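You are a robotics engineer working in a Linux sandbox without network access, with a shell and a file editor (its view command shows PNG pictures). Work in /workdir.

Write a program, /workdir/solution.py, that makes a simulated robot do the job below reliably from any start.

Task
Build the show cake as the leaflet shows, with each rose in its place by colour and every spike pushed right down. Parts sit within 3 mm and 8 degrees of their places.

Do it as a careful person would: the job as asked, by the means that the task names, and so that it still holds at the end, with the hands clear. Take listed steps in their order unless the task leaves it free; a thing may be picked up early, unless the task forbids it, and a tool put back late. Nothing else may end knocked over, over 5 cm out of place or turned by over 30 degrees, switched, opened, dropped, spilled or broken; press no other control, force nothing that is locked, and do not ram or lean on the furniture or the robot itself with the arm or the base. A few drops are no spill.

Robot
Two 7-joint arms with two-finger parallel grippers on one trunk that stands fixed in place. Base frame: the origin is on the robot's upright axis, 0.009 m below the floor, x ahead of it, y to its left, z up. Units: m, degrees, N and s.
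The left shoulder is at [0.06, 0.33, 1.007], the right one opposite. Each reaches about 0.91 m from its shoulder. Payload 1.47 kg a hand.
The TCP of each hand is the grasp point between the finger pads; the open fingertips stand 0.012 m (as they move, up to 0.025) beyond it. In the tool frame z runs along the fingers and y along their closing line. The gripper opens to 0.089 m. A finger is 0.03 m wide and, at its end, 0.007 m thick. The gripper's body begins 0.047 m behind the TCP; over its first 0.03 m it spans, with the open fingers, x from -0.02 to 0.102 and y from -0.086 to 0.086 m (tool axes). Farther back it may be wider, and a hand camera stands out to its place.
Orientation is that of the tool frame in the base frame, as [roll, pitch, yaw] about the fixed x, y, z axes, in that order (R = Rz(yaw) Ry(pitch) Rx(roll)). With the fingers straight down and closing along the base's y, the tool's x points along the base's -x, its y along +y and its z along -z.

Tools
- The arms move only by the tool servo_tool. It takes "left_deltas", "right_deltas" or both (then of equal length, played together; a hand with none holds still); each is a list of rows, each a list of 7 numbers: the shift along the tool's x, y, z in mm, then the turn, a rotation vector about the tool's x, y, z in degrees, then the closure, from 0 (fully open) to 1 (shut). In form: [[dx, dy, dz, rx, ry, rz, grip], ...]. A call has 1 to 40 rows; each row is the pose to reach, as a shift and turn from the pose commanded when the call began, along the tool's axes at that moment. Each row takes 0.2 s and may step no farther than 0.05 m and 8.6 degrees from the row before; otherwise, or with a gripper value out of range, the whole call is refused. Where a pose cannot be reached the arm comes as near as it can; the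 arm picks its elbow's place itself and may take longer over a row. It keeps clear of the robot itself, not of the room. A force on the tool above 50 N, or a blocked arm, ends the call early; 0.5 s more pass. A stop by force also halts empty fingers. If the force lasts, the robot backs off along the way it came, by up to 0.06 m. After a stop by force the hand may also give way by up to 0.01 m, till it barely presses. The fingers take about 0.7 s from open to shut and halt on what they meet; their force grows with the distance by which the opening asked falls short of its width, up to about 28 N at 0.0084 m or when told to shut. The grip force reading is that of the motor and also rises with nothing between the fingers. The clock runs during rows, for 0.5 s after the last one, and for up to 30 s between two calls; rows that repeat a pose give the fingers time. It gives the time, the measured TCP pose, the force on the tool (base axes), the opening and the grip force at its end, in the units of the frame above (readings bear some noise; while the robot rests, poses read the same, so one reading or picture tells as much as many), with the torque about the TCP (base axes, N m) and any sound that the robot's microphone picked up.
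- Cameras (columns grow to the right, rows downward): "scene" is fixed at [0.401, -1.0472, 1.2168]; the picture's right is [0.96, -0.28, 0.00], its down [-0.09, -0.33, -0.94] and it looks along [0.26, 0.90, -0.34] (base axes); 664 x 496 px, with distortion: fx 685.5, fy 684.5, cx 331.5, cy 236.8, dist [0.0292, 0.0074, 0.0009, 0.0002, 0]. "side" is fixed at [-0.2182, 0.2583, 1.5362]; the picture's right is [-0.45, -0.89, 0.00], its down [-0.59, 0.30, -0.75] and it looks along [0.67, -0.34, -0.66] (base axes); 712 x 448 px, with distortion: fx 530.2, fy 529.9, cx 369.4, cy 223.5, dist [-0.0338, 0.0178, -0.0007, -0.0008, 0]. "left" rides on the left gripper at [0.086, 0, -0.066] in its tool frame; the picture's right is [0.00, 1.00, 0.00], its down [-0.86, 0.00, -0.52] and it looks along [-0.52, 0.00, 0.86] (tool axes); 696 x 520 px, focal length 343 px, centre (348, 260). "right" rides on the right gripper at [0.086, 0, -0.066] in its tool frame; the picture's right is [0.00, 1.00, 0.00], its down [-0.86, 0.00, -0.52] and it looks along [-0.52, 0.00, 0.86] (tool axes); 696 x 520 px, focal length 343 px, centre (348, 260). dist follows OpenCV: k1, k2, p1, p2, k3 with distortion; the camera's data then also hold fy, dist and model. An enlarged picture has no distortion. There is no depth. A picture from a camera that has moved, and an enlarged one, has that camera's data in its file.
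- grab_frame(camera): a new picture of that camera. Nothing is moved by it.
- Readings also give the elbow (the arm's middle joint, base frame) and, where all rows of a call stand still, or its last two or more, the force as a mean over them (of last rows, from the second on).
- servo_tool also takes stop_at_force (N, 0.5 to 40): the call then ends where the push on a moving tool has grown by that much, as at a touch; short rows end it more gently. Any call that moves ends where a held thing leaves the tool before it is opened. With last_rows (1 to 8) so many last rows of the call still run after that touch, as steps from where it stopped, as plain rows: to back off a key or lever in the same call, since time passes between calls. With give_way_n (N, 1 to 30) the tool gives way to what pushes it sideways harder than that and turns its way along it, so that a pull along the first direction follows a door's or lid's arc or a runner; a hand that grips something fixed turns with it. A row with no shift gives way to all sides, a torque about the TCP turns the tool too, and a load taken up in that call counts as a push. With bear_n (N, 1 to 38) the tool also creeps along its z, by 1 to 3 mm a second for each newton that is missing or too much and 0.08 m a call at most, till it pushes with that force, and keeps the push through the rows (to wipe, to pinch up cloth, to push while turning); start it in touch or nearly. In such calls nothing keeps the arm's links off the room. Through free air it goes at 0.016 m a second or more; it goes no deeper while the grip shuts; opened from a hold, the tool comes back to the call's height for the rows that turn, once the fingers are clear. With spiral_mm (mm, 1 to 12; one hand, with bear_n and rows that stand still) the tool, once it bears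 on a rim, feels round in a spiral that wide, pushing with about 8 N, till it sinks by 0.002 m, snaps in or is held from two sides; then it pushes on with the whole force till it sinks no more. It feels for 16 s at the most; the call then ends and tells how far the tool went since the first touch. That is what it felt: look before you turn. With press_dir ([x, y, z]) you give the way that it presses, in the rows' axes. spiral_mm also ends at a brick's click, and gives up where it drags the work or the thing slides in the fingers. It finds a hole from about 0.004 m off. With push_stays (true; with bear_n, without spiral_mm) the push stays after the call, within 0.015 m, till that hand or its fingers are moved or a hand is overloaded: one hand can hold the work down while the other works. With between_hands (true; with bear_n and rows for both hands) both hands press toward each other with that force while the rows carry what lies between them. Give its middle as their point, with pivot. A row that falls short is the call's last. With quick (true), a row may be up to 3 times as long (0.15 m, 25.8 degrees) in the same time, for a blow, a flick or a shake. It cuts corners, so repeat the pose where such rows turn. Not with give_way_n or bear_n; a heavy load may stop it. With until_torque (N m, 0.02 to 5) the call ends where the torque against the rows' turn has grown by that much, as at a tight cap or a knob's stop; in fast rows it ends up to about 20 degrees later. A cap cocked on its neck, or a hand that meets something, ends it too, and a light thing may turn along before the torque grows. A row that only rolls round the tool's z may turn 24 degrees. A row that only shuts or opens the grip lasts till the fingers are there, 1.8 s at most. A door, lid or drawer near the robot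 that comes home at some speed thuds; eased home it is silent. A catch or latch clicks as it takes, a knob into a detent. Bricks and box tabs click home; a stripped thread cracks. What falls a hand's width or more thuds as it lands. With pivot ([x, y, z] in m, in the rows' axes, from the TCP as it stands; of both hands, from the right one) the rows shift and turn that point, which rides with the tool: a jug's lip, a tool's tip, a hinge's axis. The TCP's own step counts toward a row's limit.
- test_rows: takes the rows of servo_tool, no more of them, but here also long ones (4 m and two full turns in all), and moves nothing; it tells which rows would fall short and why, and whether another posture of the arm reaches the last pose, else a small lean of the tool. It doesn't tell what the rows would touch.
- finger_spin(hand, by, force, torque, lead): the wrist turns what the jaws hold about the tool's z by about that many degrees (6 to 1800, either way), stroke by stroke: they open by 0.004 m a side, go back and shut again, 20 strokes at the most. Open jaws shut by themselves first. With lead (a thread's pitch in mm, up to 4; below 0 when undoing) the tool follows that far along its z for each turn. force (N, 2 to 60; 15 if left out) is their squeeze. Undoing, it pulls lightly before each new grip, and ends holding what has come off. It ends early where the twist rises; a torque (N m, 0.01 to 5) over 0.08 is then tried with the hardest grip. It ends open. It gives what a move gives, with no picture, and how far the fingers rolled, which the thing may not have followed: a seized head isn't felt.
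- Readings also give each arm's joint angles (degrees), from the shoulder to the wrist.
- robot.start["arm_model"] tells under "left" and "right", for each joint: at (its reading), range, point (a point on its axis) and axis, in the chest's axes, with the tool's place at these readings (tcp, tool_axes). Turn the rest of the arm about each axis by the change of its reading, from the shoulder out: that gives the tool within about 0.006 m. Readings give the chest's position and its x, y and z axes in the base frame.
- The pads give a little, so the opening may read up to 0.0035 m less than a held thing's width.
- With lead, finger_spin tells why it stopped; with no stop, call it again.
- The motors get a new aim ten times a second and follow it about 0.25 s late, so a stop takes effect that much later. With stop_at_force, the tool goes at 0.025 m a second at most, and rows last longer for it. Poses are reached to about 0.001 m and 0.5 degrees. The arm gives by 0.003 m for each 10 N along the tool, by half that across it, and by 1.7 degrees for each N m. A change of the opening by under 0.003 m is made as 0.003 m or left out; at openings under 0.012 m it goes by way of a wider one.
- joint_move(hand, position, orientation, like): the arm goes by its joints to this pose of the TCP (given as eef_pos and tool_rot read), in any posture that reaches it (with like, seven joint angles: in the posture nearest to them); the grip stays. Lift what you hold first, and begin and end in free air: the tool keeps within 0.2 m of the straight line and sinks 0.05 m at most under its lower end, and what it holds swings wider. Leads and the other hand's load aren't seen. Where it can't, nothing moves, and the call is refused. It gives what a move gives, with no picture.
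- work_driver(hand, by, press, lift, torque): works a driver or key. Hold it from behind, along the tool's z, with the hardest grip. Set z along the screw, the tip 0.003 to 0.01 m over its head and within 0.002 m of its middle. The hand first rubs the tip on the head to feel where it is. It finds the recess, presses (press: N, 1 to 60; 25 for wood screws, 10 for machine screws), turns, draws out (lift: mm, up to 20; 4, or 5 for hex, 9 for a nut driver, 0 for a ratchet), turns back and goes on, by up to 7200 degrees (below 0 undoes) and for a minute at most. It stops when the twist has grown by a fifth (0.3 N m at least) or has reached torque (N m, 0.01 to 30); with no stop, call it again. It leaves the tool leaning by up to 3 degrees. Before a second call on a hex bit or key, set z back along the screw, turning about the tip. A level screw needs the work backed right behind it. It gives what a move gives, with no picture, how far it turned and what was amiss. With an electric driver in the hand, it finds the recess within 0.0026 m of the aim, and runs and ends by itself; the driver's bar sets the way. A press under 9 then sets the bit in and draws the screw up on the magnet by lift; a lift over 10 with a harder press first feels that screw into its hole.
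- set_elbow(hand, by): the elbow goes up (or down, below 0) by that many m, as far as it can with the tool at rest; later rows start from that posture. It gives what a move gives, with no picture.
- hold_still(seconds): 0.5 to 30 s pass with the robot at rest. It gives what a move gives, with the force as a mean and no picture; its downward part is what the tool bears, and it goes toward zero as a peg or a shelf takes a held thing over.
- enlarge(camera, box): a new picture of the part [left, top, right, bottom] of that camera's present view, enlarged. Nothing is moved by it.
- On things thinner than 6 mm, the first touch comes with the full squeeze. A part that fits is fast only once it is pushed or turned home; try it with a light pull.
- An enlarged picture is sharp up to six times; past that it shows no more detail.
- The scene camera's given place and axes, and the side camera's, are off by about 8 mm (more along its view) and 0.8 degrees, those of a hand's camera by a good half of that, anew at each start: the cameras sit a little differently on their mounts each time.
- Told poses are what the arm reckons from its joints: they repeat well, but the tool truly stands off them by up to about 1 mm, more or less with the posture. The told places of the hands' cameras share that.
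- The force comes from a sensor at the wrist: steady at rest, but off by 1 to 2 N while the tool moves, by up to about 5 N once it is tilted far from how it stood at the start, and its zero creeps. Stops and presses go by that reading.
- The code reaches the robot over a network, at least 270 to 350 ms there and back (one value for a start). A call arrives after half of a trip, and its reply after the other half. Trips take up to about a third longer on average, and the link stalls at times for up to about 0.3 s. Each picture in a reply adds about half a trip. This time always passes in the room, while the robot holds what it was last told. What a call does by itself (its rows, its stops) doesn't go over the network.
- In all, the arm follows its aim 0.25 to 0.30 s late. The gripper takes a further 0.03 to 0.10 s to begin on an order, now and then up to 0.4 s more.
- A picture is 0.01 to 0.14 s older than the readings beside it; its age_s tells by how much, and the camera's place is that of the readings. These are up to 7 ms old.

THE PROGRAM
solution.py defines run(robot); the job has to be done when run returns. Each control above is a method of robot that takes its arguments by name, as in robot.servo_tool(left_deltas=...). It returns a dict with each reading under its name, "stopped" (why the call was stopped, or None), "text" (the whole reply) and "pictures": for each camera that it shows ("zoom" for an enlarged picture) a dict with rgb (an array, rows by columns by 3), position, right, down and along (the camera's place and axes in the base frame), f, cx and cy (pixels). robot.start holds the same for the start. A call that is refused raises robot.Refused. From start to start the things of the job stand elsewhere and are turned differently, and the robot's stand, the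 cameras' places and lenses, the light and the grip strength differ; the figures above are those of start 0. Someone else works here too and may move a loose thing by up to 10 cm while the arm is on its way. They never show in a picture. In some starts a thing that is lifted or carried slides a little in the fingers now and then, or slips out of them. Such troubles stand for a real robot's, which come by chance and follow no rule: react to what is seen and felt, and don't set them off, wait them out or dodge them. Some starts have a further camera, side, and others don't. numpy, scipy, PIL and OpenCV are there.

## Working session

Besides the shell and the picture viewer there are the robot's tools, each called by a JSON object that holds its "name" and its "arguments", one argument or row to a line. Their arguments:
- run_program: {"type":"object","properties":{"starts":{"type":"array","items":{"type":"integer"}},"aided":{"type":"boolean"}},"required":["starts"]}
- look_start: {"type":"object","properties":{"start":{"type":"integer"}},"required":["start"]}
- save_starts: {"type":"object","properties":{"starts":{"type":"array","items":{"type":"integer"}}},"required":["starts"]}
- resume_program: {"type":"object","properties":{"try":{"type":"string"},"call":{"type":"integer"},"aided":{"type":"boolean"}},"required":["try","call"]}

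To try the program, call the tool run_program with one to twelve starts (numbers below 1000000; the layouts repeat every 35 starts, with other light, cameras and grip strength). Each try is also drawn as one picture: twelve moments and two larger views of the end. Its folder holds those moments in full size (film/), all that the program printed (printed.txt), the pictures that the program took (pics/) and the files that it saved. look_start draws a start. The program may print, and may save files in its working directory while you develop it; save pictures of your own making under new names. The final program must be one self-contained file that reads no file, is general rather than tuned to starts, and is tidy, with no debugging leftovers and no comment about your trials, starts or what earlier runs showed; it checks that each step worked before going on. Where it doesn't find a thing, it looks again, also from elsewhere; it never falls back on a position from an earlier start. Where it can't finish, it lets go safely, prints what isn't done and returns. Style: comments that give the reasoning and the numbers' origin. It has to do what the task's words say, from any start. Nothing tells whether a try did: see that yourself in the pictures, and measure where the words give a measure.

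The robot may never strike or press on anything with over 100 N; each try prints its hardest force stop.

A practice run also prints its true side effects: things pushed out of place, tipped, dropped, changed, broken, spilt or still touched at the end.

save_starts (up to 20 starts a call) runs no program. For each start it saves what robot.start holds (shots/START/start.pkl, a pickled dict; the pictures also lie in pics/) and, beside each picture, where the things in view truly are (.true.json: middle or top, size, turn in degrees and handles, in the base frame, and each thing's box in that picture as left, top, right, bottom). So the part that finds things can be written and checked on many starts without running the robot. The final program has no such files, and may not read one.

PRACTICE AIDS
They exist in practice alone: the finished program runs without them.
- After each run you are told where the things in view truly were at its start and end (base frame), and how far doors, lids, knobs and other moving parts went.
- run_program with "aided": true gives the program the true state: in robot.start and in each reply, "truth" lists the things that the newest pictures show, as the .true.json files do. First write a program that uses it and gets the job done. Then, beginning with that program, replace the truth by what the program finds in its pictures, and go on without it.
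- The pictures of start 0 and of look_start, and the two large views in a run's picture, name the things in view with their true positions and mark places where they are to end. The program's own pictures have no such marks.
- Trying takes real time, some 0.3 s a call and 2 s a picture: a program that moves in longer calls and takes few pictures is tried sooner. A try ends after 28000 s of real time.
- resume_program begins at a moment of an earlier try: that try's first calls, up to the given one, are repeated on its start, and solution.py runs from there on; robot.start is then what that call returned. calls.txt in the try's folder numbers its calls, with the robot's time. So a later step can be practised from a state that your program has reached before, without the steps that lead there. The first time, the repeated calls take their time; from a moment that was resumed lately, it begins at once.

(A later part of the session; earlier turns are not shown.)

```bash
cd /workdir && cat build.sh && wc src/*.py exp/*.py && cat src/i_job.py
```

```text
cat src/[a-z]_*.py exp/dbg.py > solution.py; python3 -c "import ast;ast.parse(open('solution.py').read())"; d=old/b$(date +%d%H%M%S); mkdir -p $d; cp src/*.py $d; date
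   110    358   2889 src/a_head.py
    84    606   4448 src/b_kin.py
   250   1616  11456 src/c_solid.py
   288   1894  14732 src/d_view.py
   281   1507  13172 src/e_arm.py
   137    889   6897 src/f_holes.py
   291   2013  16202 src/g_table.py
   149   1061   7803 src/h_plan.py
   501   3141  26864 src/i_job.py
    53    146   2682 exp/base.py
    62    260   4261 exp/dbg.py
    29     36   1209 exp/e1.py
    20     45   1309 exp/e2.py
    53    149   3073 exp/e3.py
    75    174   4590 exp/e4.py
    61    132   3798 exp/e5.py
    26     93   1457 exp/e6.py
    12     36    715 exp/inj.py
    13     24    892 exp/x1.py
  2495  14180 128449 total
# --------------------------------------------------------------------- job

ENGAGED = 6 * MM  # this deep in its hole, a part stands by itself
STUCK = 2.5 * MM  # a push that ends this much short has not got home; the arm gives by less
PROUD = 'stands proud'


def straightened(part):
    """The part upright if it is nearly so, or else with its x axis level if it is round."""
    kind, axis = part.shape, part.pose[:3, 2]
    if np.radians(part.tilt) * kind.radius < 5 * MM + 2 * kind.core.rough:
        core = kind.core.middle * UP
        return part.posed(level(np.r_[part.at(core) - part.size * core, heading(part.pose[:3, 0])]))
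    if kind.period:
        return part
    return part.posed(level(np.r_[part.pose[:3, 3], heading(axis) + 90]) @ turn('x', part.tilt))


def fault(part, home):
    """What is wrong with a part that should be at home.

    A part near its place can only be that low with its spike in the hole, and then the hole
    holds it within the task's 3 mm and 8 degrees. So the height is judged most strictly.
    """
    core, period = part.shape.core.middle * UP, part.shape.period
    off = part.at(core) - home.at(core)
    if norm(off[:2]) > 4 * MM + 0.2 * max(off[2], 0) or part.tilt > 8:
        return 'stands askew'
    if period and abs(wrap(heading(part.pose[:3, 0]) - heading(home.pose[:3, 0]), period)) > 6:
        return 'is turned'
    if off[2] > 1.5 * MM + part.shape.core.rough / 3:
        return PROUD
    return None


def in_fingers(part, jaws, views, others):
    """A held part as the pictures show it.

    Flat pads let it shift between them and turn about their closing line, jaws, but little else.
    """
    kind, axis = part.shape, part.pose[:3, 2]
    across, grip = unit(np.cross(jaws, axis)), part.at(kind.grips[0][0] * MM * UP)
    about = frame(grip, np.c_[across, jaws, np.cross(across, jaws)])
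    in_pads = inverse(frame(grip, np.c_[across, np.cross(axis, across), axis])) @ part.pose

    def fitted(start, shift, lean, blur):
        skew = 0.4 if kind.radius > 0.03 else 5  # a rose's short rim can sit askew between them
        doubt = [shift, min(shift, 2 * MM), shift, min(lean, skew), lean, min(lean, 4) * bool(kind.period)]
        fit = start.posed(best_move([start], views, others, about, doubt, blur) @ start.pose)
        return worth(fit, views, others), fit

    part = part.posed(about @ in_pads)
    shifts = frame(grid(range(-20, 21, 4), [0], range(-20, 21, 4)) @ about[:3, :3].T * MM)
    starts = best_first(scanned(part.posed(about @ pivot @ in_pads), shifts, views, others, 3 * MM)
                        for pivot in turn('y', np.arange(-96, 97, 8)))
    merit, seen = fitted(part, MM, 0.4, 1.5 * MM)
    slid = [fitted(start, 8 * MM, 10, 3 * MM) for start in (part, *starts[:2])]
    trace('   slid?', merit, *[(m, fit.tilt) for m, fit in slid])
    # Noise can pass for a small tilt, so a slide counts only if it fits clearly better.
    return best_first([(merit + 0.04 * agreement([seen], views, others)[1], seen), *slid])[0]


def near_home(home, views, others):
    """A part that was let go at its place, as the pictures show it: at any depth, or fallen over."""
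    kind = home.shape
    fits = [refined(home.posed(shifted(home.pose, up * UP)), views, others, 3 * MM,
                    lean=3 if kind.radius > 0.03 else 0.5) for up in np.arange(0, kind.spike, 7 * MM)]
    fits = [max(fits, key=lambda fit: agreement([fit], views, others)[0])]
    if kind.rests[1:]:
        core, mouth = home.at(np.outer([kind.core.middle[2], kind.spike], UP))
        fits.append(searched(kind, home.size, core, views, others, mouth[2], kind.rests[1:]))
    return max(fits, key=lambda fit: worth(fit, views, others))


def face(arm, sights, blockers, tilt, covered, useless=()):
    """Bring the camera to where it sees those points: square to the covered views, off the useless ones."""
    target = sights.mean(0)
    ways = grid(np.arange(0, 360, 15), (20, 35, 50, 62, 72))
    rays = np.array([direction(*way) for way in ways])
    costs = ((ways[:, 1] - tilt) / 25) ** 2
    costs += [6 * hidden(sights, target + 0.3 * ray, blockers, 2 * MM).mean() for ray in rays]
    for view in covered:
        costs += 2.5 * np.cos(np.radians(ways[:, 0] - heading(view.eye - target))) ** 4
    for view in (*covered, *useless):
        costs += 3 * np.maximum(rays @ unit(view.eye - target), 0) ** 12
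    near_enough = norm(target + 0.3 * rays - arm.chain.shoulder) < 0.85
    arm.aim(target, rays[near_enough], costs[near_enough], (0.22, 0.29, 0.38))


class Job:
    def __init__(self, robot):
        self.table, readings = Table(), dict(robot.start)
        self.arms = [Arm(robot, side, readings, self.table) for side in ('left', 'right')]
        self.left, self.right = self.arms
        self.left.other, self.right.other = self.right, self.left
        self.surveys = 0
        self.jammed = set()  # the places where pressing did not help

    def nearest_arm(self, thing):
        return min(self.arms, key=lambda arm: norm(arm.chain.shoulder - thing.middle))

    # Finding things.

    def find_large_tier(self):
        top = 0.82  # a cake on a table of the usual height; calibration finds the true one
        for x, y in itertools.product((0.52, 0.63, 0.4), (-0.08, 0.1, -0.28, 0.3)):
            arm = self.left if y > 0.15 else self.right
            arm.other.park()
            arm.aim(np.array([x, y, top]), [direction(180, tilt) for tilt in (10, 30)], [0, 1], (0.36, 0.45))
            tier = spot_large_tier(arm.picture(), top)
            if tier:
                return tier
        raise Setback('the large tier is nowhere to be seen')

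    def get_bearings(self):
        """Step 1: the large tier stands ready. Its holes calibrate both hand cameras."""
        tier = self.find_large_tier()
        # The parts are at most 0.12 m high; behind the tier stands the leaflet.
        behind = Piece(None, grid((110, 600), (-900, 900), (0, 310)))
        self.table.unseen = [floor_at(tier.pose[2, 3] + 0.125), Thing(Shape([behind]), frame(tier.pose[:3, 3]))]
        sightings = []
        for arm in (self.right, self.left):
            arm.other.park()
            sightings += sight_holes(arm, tier)
        self.table.cake = calibrate(self.arms, sightings, tier)

    def survey(self):
        """Look over the whole table, each time from other sides."""
        # Where to look, from the large tier (m), and from which azimuth and tilt.
        stations = {
            self.left: [(0.03, 0.03, 100, 20), (0.15, 0.22, 150, 20), (0.13, 0.42, 190, 30), (0.03, 0.35, 110, 25),
                        (-0.1, 0.4, 180, 10), (0.03, 0.33, 200, 30), (-0.12, 0.2, 180, 5)],
            self.right: [(0.05, 0, 250, 15), (0.2, -0.22, 190, 30), (-0.15, -0.22, 180, 5), (-0.03, -0.35, 130, 25),
                         (-0.15, -0.46, 200, 10), (0.2, -0.4, 170, 30), (-0.03, -0.35, 270, 25), (0.06, -0.48, 100, 10)]}
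        views = []
        for arm in [arm for arm in self.arms if not arm.held]:
            arm.get_ready(FULL_OPENING)
            for x, y, azimuth, tilt in stations[arm]:
                target = self.table.cake.pose[:3, 3] + (x, y, 0.03)
                ray = direction(azimuth + 70 * self.surveys, tilt)
                rays = [unit(ray + k * unit(arm.chain.shoulder - target)) for k in (0, 0.3, 0.8, 2)]
                distance = max(0.42, self.table.skyline(target, target) - target[2] + 0.2)
                try:
                    arm.aim(target, rays, range(len(rays)), (distance, distance + 0.08))
                except Setback:
                    continue
                views.append(arm.picture())
        self.surveys += 1
        trace_dump('survey', views=views, cake=self.table.cake, seated=list(self.table.seated.values()), places=[p.name for p in self.table.seated])
        self.table.update(views, [arm.held.shape for arm in self.arms if arm.held])
        trace_fit('survey', views, self.table.things(), self.table.things())

    def inspect(self, part):
        """Measure a loose part from near, just before it is taken."""
        table, kind = self.table, part.shape
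        arm = self.nearest_arm(part)
        arm.other.park()
        seen, others, views = part, table.things(part), []
        for enough in (None, 0.55, 0.45, 0.38):
            face(arm, seen.at(kind.corners[::9]), [seen, *others], 45, views)
            views.append(arm.close_up(part.middle, kind.radius + 0.025))
            if not enough:
                continue
            fits = [refined(part, views, others, kind.blur),
                    searched(kind, part.size, part.at(kind.core.middle * UP), views, others, table.height, kind.rests)]
            seen = max(fits, key=lambda fit: worth(fit, views, others))
            share = agreement([seen], views, others)[0]
            trace_fit('inspect', views, [seen], others, (seen.middle - part.middle) / MM, part.tilt, seen.tilt)
            # In two pictures a bloom can hide its spike, so a new tilt takes a third.
            if share > enough and (len(views) > 2 or angle(seen.pose[:3, 2], part.pose[:3, 2]) < 30):
                part.pose = straightened(seen).pose
                if kind in (PINK_ROSE, RED_ROSE):
                    part.shape = rose_kind(seen, views)
                return
            if share < 0.3:
                break
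        table.loose.remove(part)
        table.phantoms.append(part)
        raise Surprise(f'the {kind.name} is not where it was seen')

    def anchored(self, view, place, part):
        """Shift the view's camera so that the cake is just where it is thought to be.

        The arms' readings are off by a millimetre or so, more than a hole allows. After this
        shift a part is measured against the cake itself, whichever hand's camera looks.
        """
        whole = self.table.built
        anchors = [thing for thing in whole if thing.shape is (PILLAR if place is TIER_PLACE else place.tier)]
        if part.foot < self.table.mouth(place)[2]:  # its own hole is filled
            anchors += [thing for thing in whole if thing.shape is place.kind]
        others = [part, *self.table.things(*anchors)]
        about = frame(self.table.mouth(place), view.pose[:3, :3])
        view.shift = -best_move(anchors, [view], others, about, [4 * MM, 4 * MM, 0, 0, 0, 0], 3 * MM, 0)[:3, 3]
        share, length = agreement(anchors, [view], others, 0.7 * MM, 0)
        trace('   anchor', view.arm.side, view.shift / MM, share, round(length))
        return share > 0.5 and length > 14

    def cake_gone(self, arm, part):
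        """Whether a wide picture shows that the cake has left, so that no hand need go near to find out."""
        share, length = agreement(self.table.built, [arm.picture()], [part], 2 * MM)
        trace('gone?', share, length)
        return share < 0.25 and length > 150

    def watch(self, arm, place, part, sights, radius, fit, sides=2):
        """Measure a part at its place with either hand's camera, by fit(pictures).

        It looks on till pictures from that many sides show both the sights and the part plainly.
        """
        views, plain, tried, lost = [], [], [], 0
        seen, others = part, self.table.things()
        blockers, middle = [part, arm.hand(), *others], (part.middle + sights.mean(0)) / 2

        def helps(view):
            apart = [abs(wrap(heading(view.eye - middle) - heading(other.eye - middle), 180)) for other in plain]
            return min(apart, default=90) > 70 / sides and hidden(sights, view.eye, blockers + view.hands).mean() < 0.4

        for eyes, move in [(arm, False), (arm.other, False)] + [(arm.other, True)] * (sides + 2):
            if move:
                try:
                    face(eyes, sights, blockers, 50, plain, tried)
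                except Surprise:
                    raise
                except Setback:
                    break
            else:
                outlook = eyes.outlook()
                if not (outlook.shows(middle, 40) and norm(outlook.eye - middle) < 0.42 and (eyes.held or helps(outlook))):
                    continue
            tried.append(eyes.close_up(middle, radius))
            if not self.anchored(tried[-1], place, part):
                trace_fit('lost', tried[-1:], [self.table.tier(place), part], others)
                lost += move
                if not views and (lost == 2 or self.cake_gone(eyes, part)):
                    break
                continue
            views.append(tried[-1])
            seen, plain = fit(views) if len(views) > 1 else part, []
            for view in views:
                if helps(view) and (seen is part or agreement([seen], [view], others)[0] > 0.5):
                    plain.append(view)
            if len(plain) >= sides:
                break
        if not views:
            raise Surprise('the cake is not where it was seen')
        seen = fit(views) if seen is part else seen
        trace_fit('held' if arm.held else 'check', views, [seen], others, (seen.pose - part.pose)[:3, 3] / MM if arm.held else (seen.middle - part.middle) / MM, seen.tilt, unlevel(inverse(part.pose) @ seen.pose)[3])
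        return seen if agreement([seen], plain or views, others)[0] > 0.35 else None

    # Moving things.

    def approach(self, plan):
        plan.arm.failed_poses.append(plan.tool)  # until it has worked
        plan.arm.get_ready(plan.opening)
        plan.arm.travel_to_any([plan.posture])

    def pick(self, plan, part):
        arm, rise = plan.arm, headroom(part)
        if not part.shape.period:
            part.pose = plan.tool @ inverse(plan.grasp.pose)
        self.approach(plan)
        # A last look: it may have been moved while the hand was on its way.
        views, others = [arm.close_up(part.middle, part.shape.radius + 0.015)], self.table.things(part)
        move = best_move([part], views, others, frame(part.middle), [3 * MM, 3 * MM, 0, 0, 0, 0], 3 * MM)
        part.pose = move @ part.pose
        share, length = agreement([part], views, others)
        trace_fit('last', views, [part], others, move[:3, 3] / MM)
        if share < 0.3 and length > 20 or norm(move[:3, 3]) > 6 * MM:
            raise Surprise(f'the {part.shape.name} has been moved')
        tool = move @ plan.tool
        try:
            stopped = (arm.slide_to(shifted(tool, 0.8 * rise * UP), 5 * MM, stop_at_force=TOUCH)['stopped']
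                       or arm.slide_to(tool, 3 * MM, stop_at_force=TOUCH)['stopped'])
            if stopped:
                if arm.pose[2, 3] > tool[2, 3] + 3 * MM:
                    raise Surprise(f'the fingers met something over the {part.shape.name}')
                arm.slide(MM * UP)
            arm.set_opening(0, rows=4)
            if not 0.6 * plan.grasp.width < arm.opening < plan.grasp.width + 5 * MM:
                arm.set_opening(plan.opening)
                raise Surprise(f'the fingers missed the {part.shape.name}')
            self.table.loose.remove(part)
            arm.failed_poses.pop()
            arm.held, arm.held_width = part.posed(inverse(arm.pose) @ part.pose), arm.opening
        finally:
            arm.slide((tool[2, 3] + rise - arm.pose[2, 3]) * UP, 6 * MM)

    def carry(self, arm, goals):
        """Bring what the arm holds over the best of the goals, and tell which."""
        tools, rise = goals.poses @ inverse(arm.held.pose), headroom(arm.held)
        if not len(tools):
            raise Setback('there is no room on the table')
        obstacles = near(self.table.obstacles(), tools[:, :3, 3])
        # The part never sits just as planned, so the fingers may have to do with less room.
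        costs, postures = reach(arm, tools, (arm.opening, arm.opening + RELEASE), obstacles, rise, -MM)
        costs += goals.costs + 0.1 * np.abs(postures - arm.joints).max(1)
        order = [i for i in np.argsort(costs) if costs[i] < np.inf and not goals.spins[i] % (arm.held.shape.period or 1)]

        def roomy(i):
            """The posture over a goal, a little aside if the load would pass close by something."""
            poses = shifted(tools[i], np.r_[[rise * UP], ring(0.018, range(0, 360, 30), rise)])
            gaps = np.min([clearance(obstacles, *placed(shifted(poses, height * UP), arm.balls()))
                           for height in (0, 0.02, 0.04, 0.06)], 0)
            q, arrived = arm.chain.solve(poses, postures[i])
            return q[0 if gaps[0] > 8 * MM else np.argmax(gaps + arrived)]

        arm.other.park()
        return goals.poses[order[arm.travel_to_any(map(roomy, order))]]

    def let_go(self, arm):
        part, arm.held = arm.carried, None
        arm.set_opening(max(arm.opening + RELEASE, 14 * MM), rows=3)
        arm.slide(headroom(part) * UP, 6 * MM)
        return part

    def lay_down(self, arm, goals):
        tool = self.carry(arm, goals) @ inverse(arm.held.pose)
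        for height, step in ((0.02, 4 * MM), (0, 2 * MM)):
            arm.slide_to(shifted(tool, height * UP), step, stop_at_force=TOUCH)
        self.table.loose.append(self.let_go(arm))

    def line_up(self, arm, place, sides):
        """See how the part sits in the fingers. Gives the tool pose that puts its tip on its hole."""
        part, kind, mouth = arm.carried, place.kind, self.table.mouth(place)
        if place is TIER_PLACE:
            sights = np.r_[part.at(CANDLE_HOLES), self.table.cake.at(ring(0.04, range(0, 360, 90), LARGE_TOP + 0.02))]
        else:
            sights = np.r_[mouth + ring(5 * MM, range(0, 360, 60)), part.at(ring(4 * MM, range(0, 360, 60), -MM))]
        seen = self.watch(arm, place, part, sights, 1.1 * kind.radius + 0.015,
                          lambda views: in_fingers(part, arm.pose[:3, 1], views, self.table.things()), sides)
        if not seen:
            raise Setback(f'the {kind.name} cannot be made out in the fingers')
        arm.held.pose = inverse(arm.pose) @ seen.pose
        yaw = heading((inverse(along(mouth, seen.pose[:3, 2])) @ seen.pose)[:3, 0])
        if kind.period:
            yaw -= wrap(yaw - heading(self.table.cake.pose[:3, 0]), kind.period)
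        return level(np.r_[mouth, yaw]) @ inverse(arm.held.pose)

    def push_in(self, arm, tool, full):
        """Go down from the tool pose by full, or till something resists. Gives the depth."""
        # The joints have some slack: two short steps take it up in the way of the push.
        for height in (5 * MM, 2.5 * MM):
            arm.slide_to(shifted(tool, height * UP), 2 * MM, stop_at_force=TOUCH)
        for push in (TOUCH, 2 * TOUCH):  # firmer only once the spike is surely in its hole
            arm.slide_to(shifted(tool, -full * UP), MM, stop_at_force=push)
            depth = tool[2, 3] - arm.pose[2, 3]
            if not ENGAGED < depth < full - STUCK:
                break
        trace('   depth', depth / MM, 'of', full / MM, (arm.pose - tool)[:2, 3] / MM, arm.read('ft_force'))
        return depth

    def insert(self, arm, place):
        """Push the held part's spike down its hole and let go. Gives the arm that is then over it."""
        home, tool, misses = self.table.home(place), None, 0
        spike = home.size * place.kind.spike
        for _ in range(6):
            if tool is None:
                goal = self.carry(arm, seat_goals(home))
                waiting, short = arm.pose, goal[2, 3] - home.pose[2, 3]
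                tool = shifted(goal, (spike - short) * UP) @ inverse(arm.held.pose)
                full = spike - short if short > MM else spike + MM
            try:
                arm.slide_to(shifted(tool, HOVER * UP), 4 * MM, stop_at_force=TOUCH)
                before, tool = tool, self.line_up(arm, place, 3 if misses else 2)
                if norm((tool - before)[:3, 3]) > 5 * MM or angle(tool[:3, 2], before[:3, 2]) > 8:
                    tool = None  # it sits much otherwise than planned: the fingers' room needs a new check
                    continue
                # A hole takes the tip from 1.5 mm off, so a ring of tries covers over twice that.
                for offset in [np.zeros(3), *ring(2.2 * MM, range(0, 360, 60))][:7 if misses else 1]:
                    depth = self.push_in(arm, shifted(tool, offset), full)
                    if depth > ENGAGED:
                        part = self.let_go(arm)
                        return self.press(part, 6) if depth < full - STUCK and place is not TIER_PLACE else arm
                    arm.slide(4 * MM * UP)
                misses += 1
            finally:
                if arm.held:
                    arm.slide_to(waiting, 4 * MM, stop_at_force=TOUCH)
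        raise Setback(f'{place.name} does not go in')

    def press(self, part, force):
        """Push a part down that sticks in its hole. Pulled out again, it could lift its tier along."""
        plan = plan_press(self.arms, part, self.table.obstacles())
        if not plan:
            raise Surprise(f'no hand can press on the {part.shape.name}')
        self.table.loose.append(part)
        self.approach(plan)
        self.table.loose.remove(part)
        above = plan.arm.pose
        plan.arm.slide_to(shifted(plan.tool, 3 * MM * UP), 4 * MM, stop_at_force=TOUCH)
        plan.arm.slide(-(part.size * part.shape.spike + 5 * MM) * UP, MM, stop_at_force=force)
        trace('pressed', (plan.arm.pose - plan.tool)[:3, 3] / MM)
        plan.arm.slide_to(above, 6 * MM)
        return plan.arm

    def check(self, arm, place):
        """Look whether the part ended at its place, and press it home if it stands proud."""
        home, others, kind = self.table.home(place), self.table.things(), place.kind
        sights = home.at(kind.corners[:, 2].max() * UP + ring(0.012, range(0, 360, 60), 2 * MM))
        self.table.unchecked = [home]
        for force in (6, 12, 20, None):
            seen = self.watch(arm, place, home, sights, max(0.075, 2 * kind.radius) * 1.1,
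                              lambda views: near_home(home, views, others), 3 if kind is HEART else 2)
            if not seen:
                raise Surprise(f'{place.name} is not in its place')
            self.table.unchecked, wrong = [], fault(seen, home)
            if not wrong and force == 6 and place is not TIER_PLACE and norm((seen.middle - home.middle)[:2]) > 2.3 * MM:
                wrong = PROUD  # right down, its collar would hold it upright
            if not wrong:
                self.table.seated[place] = straightened(seen) if place is TIER_PLACE else home
                return
            if wrong != PROUD or place is TIER_PLACE or not force:
                break
            arm = self.press(seen, force)
        self.table.loose.append(seen)
        self.jammed.add(place)
        raise Setback(f'{place.name} {wrong}')

    def add_a_part(self, places):
        """Fill one of the open places of a step, or at least bring a part nearer to that."""
        table = self.table
        parts = [part for part in table.loose if part.shape in {place.kind for place in places}]
        if not parts:
            table.phantoms.clear()
            raise Surprise(f'the part for {places[0].name} is nowhere to be seen')

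        def awkwardness(part):
            on_cake = norm((part.middle - table.cake.middle)[:2]) < 0.13
            room = clearance(table.things(part), part.at(part.shape.core.middle * UP)[None], 0)
            return part.tilt / 1000 - min(room, 0.035) - on_cake + 0.01 * norm(part.middle - table.cake.middle)

        for part in sorted(parts, key=awkwardness):
            self.inspect(part)
            # The hole that it stands in, if any; else the farthest, which near parts would hide.
            suited = [place for place in places if place.kind is part.shape]
            suited.sort(key=lambda place: (not part.overlaps(table.home(place)), -norm(table.mouth(place))))
            for place in suited:
                wrong = fault(part, table.home(place))
                if not wrong or wrong == PROUD and place not in self.jammed:  # it is in its hole already
                    table.loose.remove(part)
                    return self.check(self.nearest_arm(part), place)
                plan = plan_transfer(self.arms, part, seat_goals(table.home(place)), table.obstacles(part))
                trace_plan(place.name, plan, part)
                if plan:
                    self.pick(plan, part)
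                    try:
                        arm = self.insert(plan.arm, place)
                    except Surprise:
                        if not plan.arm.held:
                            raise
                        self.survey()
                        arm = self.insert(plan.arm, place)
                    return self.check(arm, place)
            # No one grasp will do, as for a rose on its head: lay it down better first.
            goals = rest_goals(table, part, self.nearest_arm(table.cake).chain.shoulder)
            plan = suited and plan_transfer(self.arms, part, goals, table.obstacles(part))
            trace_plan('relay', plan, part)
            if plan:
                self.pick(plan, part)
                return self.lay_down(plan.arm, goals)
        raise Surprise(f'no hand can take the part for {places[0].name}')

    def empty_hands(self):
        for arm in self.arms:
            if arm.held:
                self.lay_down(arm, rest_goals(self.table, arm.carried, arm.chain.shoulder, anyhow=True))

    def build(self):
        """Work through the steps. After a setback, go on from whatever the cameras then show."""
        stale, failures, most = not self.table.loose, 0, 0
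        while self.table.open_places() and failures <= 10:
            trace_state(self)
            try:
                self.empty_hands()
                if not self.table.cake:
                    self.get_bearings()
                if stale:
                    self.survey()
                    stale = False
                self.add_a_part(self.table.open_places())
                if not self.table.open_places():
                    # The fingers pass close by the heart with two of the candles, and it turns easily.
                    self.check(self.nearest_arm(self.table.seated.pop(HEART_PLACE)), HEART_PLACE)
            except Setback as setback:
                print(f'Setback: {setback}.')
                trace('SETBACK', setback)
                stale |= isinstance(setback, Surprise)
            failures = 0 if len(self.table.seated) > most else failures + 1
            most = max(most, len(self.table.seated))


def run(robot):
    job = Job(robot)
    trace_resume(job)
    job.build()
    for tidy in (job.empty_hands, job.left.park, job.right.park):
        try:
            tidy()
        except Setback as setback:
            print(f'Setback: {setback}.')
    undone = [place.name for place in PLACES if place not in job.table.seated]
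    print('Not done: ' + ', '.join(undone) if undone else 'The cake is built.')
```

```bash
cd /workdir && cat src/a_head.py src/e_arm.py && cat exp/dbg.py exp/inj.py && cat resume.sh lg.sh
```

```text
"""Build the show cake of the leaflet."""
import collections
import functools
import itertools

import cv2
import numpy as np
from scipy.optimize import least_squares
from scipy.spatial import ConvexHull
from scipy.spatial.transform import Rotation

MM = 0.001
UP = np.array([0.0, 0.0, 1.0])


class Setback(Exception):
    """A step did not work; the caller may try again or give up safely."""


class Refusal(Setback):
    """The robot did not take a call, and nothing moved."""


class Surprise(Setback):
    """Something is not where it was thought to be: the table needs a new look."""


# ---------------------------------------------------------------- geometry

def unit(v):
    v = np.asarray(v, float)
    return v / np.maximum(norm(v), 1e-12)[..., None]


def norm(v):
    return np.sqrt(np.einsum('...i,...i', v, v))


def frame(p=(0, 0, 0), axes=np.eye(3)):
    """A pose as a 4 x 4 matrix, or a stack of them."""
    pose = np.zeros(np.broadcast_shapes(np.shape(p)[:-1], np.shape(axes)[:-2]) + (4, 4))
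    pose[..., :3, :3], pose[..., :3, 3], pose[..., 3, 3] = axes, p, 1
    return pose


def inverse(pose):
    return frame(-pose[:3, :3].T @ pose[:3, 3], pose[:3, :3].T)


def apply(pose, points):
    return np.asarray(points, float) @ pose[:3, :3].T + pose[:3, 3]


def turn(axis, degrees):
    return twist(np.radians(degrees)[..., None] * np.eye(6)[3 + 'xyz'.index(axis)])


def twist(x):
    """The pose for six numbers: a shift and a rotation vector in radians."""
    return frame(x[..., :3], Rotation.from_rotvec(x[..., 3:]).as_matrix())


def shifted(pose, by):
    return frame(pose[..., :3, 3] + by, pose[..., :3, :3])


def heading(v):
    v = np.asarray(v)
    return np.degrees(np.arctan2(v[..., 1], v[..., 0]))


def direction(azimuth, tilt=90.0):
    """The unit vector that leans from upright by tilt, toward azimuth."""
    a, t = np.radians(azimuth), np.radians(tilt)
    return np.array([np.cos(a) * np.sin(t), np.sin(a) * np.sin(t), np.cos(t)])


def wrap(degrees, period=360.0):
    return (degrees + period / 2) % period - period / 2


def angle(a, b):
    return np.degrees(np.arccos(np.clip(np.sum(unit(a) * unit(b), -1), -1, 1)))


def along(p, axis):
    """The pose at p whose z is axis, reached from upright by the least turn."""
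    hinge = np.cross(UP, axis)
    hinge = unit(hinge) if norm(hinge) > 1e-9 else np.array([1.0, 0, 0])
    return twist(np.r_[p, hinge * np.radians(angle(UP, axis))])


def ring(radius, azimuths, z=0.0):
    a = np.radians(np.asarray(azimuths, float))
    return np.c_[radius * np.cos(a), radius * np.sin(a), np.full(len(a), z)]


def grid(*axes):
    return np.stack(np.meshgrid(*axes, indexing='ij'), -1).reshape(-1, len(axes))


def level(x):
    """The upright pose for x, y, z and a yaw."""
    return frame(x[:3]) @ turn('z', x[3])


def unlevel(pose):
    return np.r_[pose[:3, 3], heading(pose[:3, 0])]


# --------------------------------------------------------------------- arm

TOUCH = 4  # N: over the force sensor's noise, under the 7 N that dent the cake


class Arm:
    """One arm with its gripper and camera."""

    def __init__(self, robot, side, readings, table):
        self.robot, self.side = robot, side
        self.readings = readings  # the newest of each reading, shared by both arms
        self.table = table
        self.chain = Chain(robot.start, side)
        self.other = None
        self.held = None  # the thing in the fingers, posed in the tool frame
        self.held_width = 0.0
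        self.closure = 0.0
        self.failed_poses = []  # of the tool: other ways are tried before these again
        self.mount = inverse(self.chain.tool) @ camera_pose(robot.start['pictures'][side])
        self.mount_error = np.eye(4)
        self.icing = {}  # its colour in wide and in enlarged pictures

    def read(self, name):
        return np.array(self.readings[f'{self.side}_{name}'])

    @property
    def pose(self):
        axes = Rotation.from_euler('xyz', self.read('tool_rot'), degrees=True).as_matrix()
        return frame(self.read('eef_pos'), axes)

    @property
    def joints(self):
        return np.radians(self.read('joint angles'))

    @property
    def opening(self):
        return float(self.read('grip_width'))

    @property
    def camera(self):
        """The camera's pose in the tool frame."""
        return self.mount @ self.mount_error

    @property
    def carried(self):
        return self.held.posed(self.pose @ self.held.pose)

    def hand(self):
        return Thing(hand_shape(round(self.opening / MM)), self.pose)

    def call(self, name, **arguments):
        try:
            reply = getattr(self.robot, name)(**arguments)
        except self.robot.Refused as refusal:
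            raise Refusal(f'{name} was refused: {refusal}')
        self.readings.update(reply)
        trace_call(self, name, arguments, reply)
        for arm in (self, self.other):
            if arm.held and arm.opening < arm.held_width / 2:
                name, arm.held = arm.held.shape.name, None
                raise Surprise(f'the {name} has left the {arm.side} hand')
        return reply

    # Short, straight moves.

    def rows(self, rows, **options):
        deltas = [[float(x) for x in row] + [float(self.closure)] for row in rows]
        return self.call('servo_tool', **{f'{self.side}_deltas': deltas}, **options)

    def slide_to(self, goal, step=15 * MM, **options):
        """Straight to a pose, with that much way in each row."""
        change = inverse(self.pose) @ goal
        row = np.r_[change[:3, 3] / MM, Rotation.from_matrix(change[:3, :3]).as_rotvec(degrees=True)]
        count = int(np.clip(np.ceil(max(norm(change[:3, 3]) / step, norm(row[3:]) / 5)), 1, 40))
        return self.rows([row * (i + 1) / count for i in range(count)], **options)

    def slide(self, by, step=15 * MM, **options):
        return self.slide_to(shifted(self.pose, by), step, **options)

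    def set_opening(self, opening, rows=1):
        """Open or shut the fingers; more rows make that slower."""
        closures = np.linspace(self.closure, np.clip(1 - opening / FULL_OPENING, 0, 1), rows + 1)[1:]
        self.closure = closures[-1]
        deltas = [[0] * 6 + [float(c)] for c in (*closures, self.closure)]
        return self.call('servo_tool', **{f'{self.side}_deltas': deltas})

    # Long moves, by the joints.

    def balls(self):
        """The hand and its load, in the tool frame."""
        return np.concatenate([hand_balls(self.opening)] + ([self.held.balls()] if self.held else []))

    def limb_balls(self, q):
        """Forearm and wrist at n postures."""
        points = self.chain.forward(q)[1]
        t = np.linspace(0, 1, 7)[:, None]
        return points[:, 3:4] * (1 - t) + points[:, 5:6] * t, np.full(7, 0.065)

    def column(self):
        return rod(self.chain.shoulder - 0.4 * UP, self.chain.shoulder, 0.075)

    def links(self, q):
        """This arm at a posture, for the other one to keep clear of."""
        (pose,), (points,), _ = self.chain.forward(q)
        rods = [((0, 0, -0.25), (0, 0, -0.1), 0.07), ((0, 0, -0.1), (0.09, 0, -0.073), 0.022)]
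        return ([self.column(), rod(points[0], points[3], 0.08), rod(points[3], points[5], 0.08)]
                + [rod(apply(pose, a), apply(pose, b), radius) for a, b, radius in rods])

    def obstacles(self):
        other = self.other
        return [*self.table.obstacles(), self.column(), *other.links(other.joints), other.hand(),
                *([other.carried] if other.held else [])]

    def gaps(self, q):
        """How near hand, load and forearm come to anything at n postures."""
        obstacles = self.obstacles()
        return np.minimum(clearance(obstacles, *placed(self.chain.forward(q)[0], self.balls())),
                          clearance(obstacles, *self.limb_balls(q)))

    def raised(self, q, height):
        """A posture like q with the TCP at that height, drawn in as far as the reach needs."""
        pose = self.chain.forward(q)[0][0]
        if pose[2, 3] > height - 5 * MM:
            return [q]
        inward = unit((self.chain.shoulder - pose[:3, 3]) * [1, 1, 0])
        poses = [shifted(pose, (height - pose[2, 3]) * UP + k * inward)
                 for k in (0, 0.02, 0.05, 0.09, -0.05, 0.15, 0.22)]
        found, arrived = self.chain.solve(poses, q)
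        return list(found[arrived][:1])

    def parked(self, q):
        """High up and swung out to its own side, with the wrist's roll as in q."""
        outward = np.sign(self.chain.shoulder[1]) * self.chain.mirror
        return np.r_[np.radians([30 * outward, -15, 0, 105, 0, 80]), np.clip(q[6], -2.5, 2.5)]

    def route(self, goal, air):
        """Postures that lead to goal, as low as is safe: what slips then falls least."""
        start = self.joints
        poses, end_gaps = self.chain.forward([start, goal])[0], self.gaps([start, goal])
        ends = poses[:, :3, 3]

        def safe(a, b):
            q = np.linspace(a, b, int(np.abs(b - a) @ [50, 50, 30, 40, 25, 25, 10]) + 3)
            away = norm(self.chain.forward(q)[0][:, None, :3, 3] - ends)
            # Less air will do only near an end that is itself closer to something.
            wanted = np.minimum(air, (end_gaps - 2 * MM + 0.1 * away).min(1))
            return np.all(self.gaps(q) >= wanted)

        centres, radii = placed(poses, self.balls())
        hanging = np.max(ends[:, 2:] - centres[..., 2] + radii)
        lowest = max(ends[:, 2].min(), self.table.skyline(*ends) + hanging)
        aside = [self.parked(start), self.parked(goal)]
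        tucked = [np.r_[q[0], high[1:]] for q, high in zip((start, goal), aside)]
        for middle, extra in itertools.product(([], tucked, aside), (0, 0.03, 0.06, 0.1, 0.15, 0.22, 0.3)):
            path = [start, *self.raised(start, lowest + extra), *middle, *self.raised(goal, lowest + extra), goal]
            legs = [(a, b) for a, b in zip(path, path[1:]) if np.abs(a - b).max() > 1e-6]
            if all(safe(a, b) for a, b in legs):
                return [b for _, b in legs]
        return None

    def feel_to(self, q):
        """Go straight to a nearby posture, and back if something is in the way. Tell whether it got there."""
        start, (before, after) = self.pose, self.chain.forward([self.joints, q])[0]
        if self.slide_to(after @ inverse(before) @ start, 4 * MM, stop_at_force=TOUCH)['stopped']:
            self.slide_to(start, 6 * MM)
            return False
        return True

    def swing_to(self, q, splits=2):
        pose = self.chain.forward(q)[0][0]
        change = pose - self.pose
        if self.held and change[2, 3] < -0.01 and np.abs(change[:3, :3]).max() < 0.02:
            # A load goes down among things by feel.
            if not self.feel_to(q):
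                raise Surprise(f'something is in the way of the {self.held.shape.name}')
            return
        angles = Rotation.from_matrix(pose[:3, :3]).as_euler('xyz', degrees=True)
        try:
            reply = self.call('joint_move', hand=self.side, position=pose[:3, 3].tolist(),
                              orientation=angles.tolist(), like=np.degrees(q).tolist())
        except Refusal:
            if not splits:
                raise
            # The robot refuses a wide arc, but takes the same way in halves.
            self.swing_to((self.joints + q) / 2, splits - 1)
            self.swing_to(q, splits - 1)
            return
        if reply['stopped']:
            raise Surprise(f'the {self.side} arm was stopped: {reply["stopped"]}')

    def edge_away(self):
        """From a tight spot, take a short step to where there is more room. Tell whether it did."""
        here = self.joints
        ends = np.clip(here + np.random.default_rng(0).normal(0, 0.025, (300, 7)), self.chain.low, self.chain.high)
        gap = self.gaps(here)[0]
        if gap > 0.015:
            return False
        gaps = np.array([self.gaps(q) for q in np.linspace(here, ends, 8)[1:]])
        gains = np.where(gaps.min(0) > gap - MM / 2, gaps[-1] - gap, 0)
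        return gains.max() > 2 * MM and self.feel_to(ends[np.argmax(gains)])

    def travel_to(self, q, air=0.02):
        """Go to a posture if there is a clear way, and tell whether there was."""
        route = self.route(q, air)
        if route is None and self.edge_away():
            route = self.route(q, air)
        try:
            for stop in route or []:
                self.swing_to(stop)
        except Refusal as refusal:
            trace('refused', refusal)
            return False
        return route is not None

    def choose(self, poses, costs, gap=0.025):
        """The postures for those of the poses that are in reach and clear, best first."""
        order = np.argsort(costs)
        for batch in np.array_split(order, len(order) // 600 + 1):
            q, arrived = self.chain.solve(np.asarray(poses)[batch])
            totals = costs[batch] + self.chain.strain(q) + 0.1 * np.abs(q - self.joints).max(1)
            yield from (q[i] for i in np.argsort(totals) if arrived[i] and self.gaps(q[i])[0] > gap)

    def travel_to_any(self, postures):
        """Go to the first of the postures that has a clear way to it, or else a narrow one; tell which."""
        blocked = {}
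        for i, q in enumerate(postures):
            if all(np.abs(q - other).max() > 0.06 * len(blocked) for other in blocked.values()):
                if self.travel_to(q):
                    return i
                blocked[i] = q
        for i, q in blocked.items():
            if self.travel_to(q, 6 * MM):
                return i
        raise Setback(f'the {self.side} arm finds no clear way')

    def park(self):
        """Get out of the way. Where the other arm bars that, it goes first; at worst, less air will do."""
        for air, arm in itertools.product((0.02, 0.02, 0.01, 0.002), (self, self.other)):
            goal = arm.parked(arm.joints)
            if (np.abs(goal - arm.joints).max() < 0.1 or arm.travel_to(goal, air)) and arm is self:
                return
        raise Setback(f'the {self.side} arm finds no way out')

    def get_ready(self, opening):
        """Have the table to itself, and set the empty fingers where they have room to move."""
        self.other.park()
        sweep = hand_balls(*np.linspace(self.opening, opening, 6))
        if clearance(self.obstacles(), *placed(self.pose, sweep))[0] < 8 * MM:
            self.park()
        self.set_opening(opening)

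    # Looking.

    def aim(self, target, rays, costs, distances):
        """Put the camera on the cheapest of the rays from target that it can get to."""
        # The target goes 13 degrees above the picture's middle, clear of the fingers.
        rolls = turn('z', np.arange(0, 360, 45)) @ turn('x', -13) @ inverse(self.camera)
        poses = np.concatenate([along(target + ray * distance, -ray) @ rolls
                                for ray in rays for distance in distances])
        costs = np.repeat(np.add.outer(costs, 2 * np.array(distances)), len(rolls))
        self.travel_to_any(self.choose(poses, costs + (angle(poses[:, :3, 2], -UP) / 110) ** 2))

    def picture(self):
        return View(self.call('grab_frame', camera=self.side)['pictures'][self.side], self, 'wide')

    def outlook(self):
        """The camera as it stands now, to tell what a picture would show."""
        view = View(self.robot.start['pictures'][self.side], self, 'wide')
        view.told = self.pose @ self.mount
        return view

    def close_up(self, target, radius):
        """An enlarged picture of the ball round target."""
        wide = self.outlook()
        # Past six times an enlargement shows no more detail.
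        half = wide.extent * np.clip(radius * wide.pixels_per_metre(target) / wide.extent[1], 1 / 12, 0.49)
        middle = np.clip(wide.project(target), half, wide.extent - half)
        area = [int(round(x)) for x in (*(middle - half), *(middle + half))]
        return View(self.call('enlarge', camera=self.side, box=area)['pictures']['zoom'], self, 'zoom')




import pickle, time
np.set_printoptions(precision=3,suppress=True,linewidth=250)
LOG=None;COUNT=[0];T0=time.time()
def fmt(x):
    if isinstance(x,(float,np.floating)): return '%.2f'%x
    if isinstance(x,np.ndarray): return '['+' '.join(('%.3f' if abs(x).max()<1.3 and len(x)==3 and x[2]>.65 and x[0]>.15 else '%.1f')%v for v in x.ravel())+']'
    if isinstance(x,tuple): return '('+' '.join(map(fmt,x))+')'
    return str(x)
def trace(*a):
    global LOG
    if LOG is None: LOG=open('log.txt','w')
    print(*map(fmt,a),file=LOG,flush=True)
def trace_call(arm,name,args,reply):
    COUNT[0]+=1
    if name in('enlarge','grab_frame'): return
    trace('      #%d'%COUNT[0],'t%d/%d'%(arm.readings['time'],time.time()-T0),arm.side[0],name[:5],arm.pose[:3,3],'lean%d'%angle(arm.pose[:3,2],-UP),'w%.1f'%(arm.opening/MM),arm.read('ft_force'),('STOP '+reply['stopped'][:70]) if reply['stopped'] else '')
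def trace_plan(name,p,part):
    if not p: return trace('plan',name,'NONE',part.middle,part.tilt)
    g=inverse(p.grasp.pose)
    trace('plan',name,p.arm.side,part.middle,'tilt%d'%part.tilt,'cost',p.cost,'beta%d'%np.degrees(np.arctan2(g[0,2],-g[2,2])),'lean%d'%angle(p.tool[:3,2],-UP),'open',p.opening/MM)
def plain(x):
    if isinstance(x,View):
        return ('VIEW',dict(rgb=cv2.imencode('.png',x.rgb,[cv2.IMWRITE_PNG_COMPRESSION,1])[1],f=x.f,centre=x.centre,told=x.told,pose=x.pose,lens=x.lens,icing=x.arm.icing,side=x.arm.side,hands=[(round(2*abs(h.shape.pieces[0].corners[:,1]).min()/MM),h.pose) for h in x.hands]))
    if isinstance(x,Thing): return ('THING',x.shape.name if isinstance(x.shape,Kind) else [p.corners for p in x.shape.pieces],x.pose,x.size)
    if isinstance(x,dict):return {k:plain(v) for k,v in x.items()}
    if isinstance(x,(list,tuple)):return [plain(v) for v in x]
    return x
def trace_dump(name,**k): pickle.dump(plain(k),open('d%03d_%s.pkl'%(COUNT[0],name),'wb'))
def overlay(v,things,others=()):
    im=np.ascontiguousarray(v.rgb[...,::-1])
    for t in things:
        if not isinstance(t.shape,Kind):
            for p in t.shape.pieces: cv2.polylines(im,[cv2.convexHull(np.clip(v.project(t.at(p.corners)),-9e3,9e3).astype(np.int32))],1,(255,0,0))
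            continue
        for p in v.project(Outline(v,[t],[x for x in others if x is not t]).points): cv2.circle(im,tuple(map(int,(p*16).round())),14 if v.lens=='wide' else 28,(0,255,0),-1,cv2.LINE_AA,4)
    return im
def trace_fit(name,views,things,others,*more):
    if name!='survey':
        trace(name,'@%d'%COUNT[0],things[-1].shape.name,*[(lambda a:'%s:%.2f/%d'%(v.arm.side[0],*a))(agreement(things[:1],[v],[o for o in others if o is not things[0]])) for v in views],*more)
        trace_dump(name,views=views,things=things,others=others)
    for i,v in enumerate(views): cv2.imwrite('o%03d_%s%d.jpg'%(COUNT[0],name,i),overlay(v,things,others))
STATE=None
def trace_state(job):
    T=job.table;trace('state @%d'%COUNT[0])
    trace_dump('state',arms=[dict(mount_error=a.mount_error,icing=a.icing,closure=a.closure,held=a.held,held_width=a.held_width) for a in job.arms],
       table=dict(cake=T.cake,loose=T.loose,leaflet=T.leaflet,print_marks=T.print_marks,borne=T.borne),seated={p.name:t for p,t in T.seated.items()},count=COUNT[0],
       readings={k:v for k,v in job.left.readings.items() if k!='pictures'},mounts={a.side:dict(a.robot.start['pictures'][a.side],rgb=np.zeros(a.robot.start['pictures'][a.side]['rgb'].shape[:2]+(0,),np.uint8)) for a in job.arms})
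def load_state(job,S):
    K={k.name:k for k in (PINK_ROSE,RED_ROSE,YELLOW_ROSE,PILLAR,CANDLE,HEART,SMALL_TIER,LARGE_TIER,BLOCK,RACK)}
    def un(x):
        if isinstance(x,tuple) and x and x[0]=='THING': return Thing(K[x[1]] if isinstance(x[1],str) else Shape([Piece(None,c/MM) for c in x[1]]),x[2],x[3])
        if isinstance(x,dict):return {k:un(v) for k,v in x.items()}
        if isinstance(x,list):return [un(v) for v in x]
        return x
    S=un(S)
    for a,d in zip(job.arms,S['arms']): a.__dict__.update(d)
    job.table.__dict__.update(S['table']);job.table.unseen=[];job.table.seated={p:S['seated'][p.name] for p in PLACES if p.name in S['seated']};COUNT[0]=S['count']
def trace_resume(job):
    if STATE:
        import base64;load_state(job,pickle.loads(base64.b64decode(STATE)))

_tc=trace_call;INJ={}
def trace_call(arm,name,args,reply):
    _tc(arm,name,args,reply)
    if not INJ:
        d=np.random.default_rng(int(abs(arm.robot.start['pictures']['scene']['position'][0])*1e6))
        INJ.update(n=0,plan={k:int(d.integers(1,6)) for k in ('red rose','pillar','heart','candle')})
    INJ['n']=INJ['n']+1 if arm.held else (INJ['n'] if arm.other.held else 0)
    if arm.held and INJ['plan'].get(arm.held.shape.name,99)<=INJ['n']:
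        del INJ['plan'][arm.held.shape.name];trace('INJECT drop',arm.held.shape.name,arm.carried.middle)
        c=float(1-(arm.opening+.012)/FULL_OPENING)
        for k in (c,1.): arm.readings.update(arm.robot.servo_tool(**{arm.side+'_deltas':[[0]*6+[k]]*3}))
# usage: sh resume.sh 010_start0 123
sh build.sh; echo "STATE='$(base64 -w0 runs/$1/d$2_state.pkl)'" >> solution.py
# usage: sh lg.sh RUN [extra exclude]
grep -v "^      #\|^   spot\|^   redness\|anchor\|above\|^found\|^state\|^last\|slid?\|${2:-zzzz}" runs/$1/log.txt | cut -c1-150 | uniq
```

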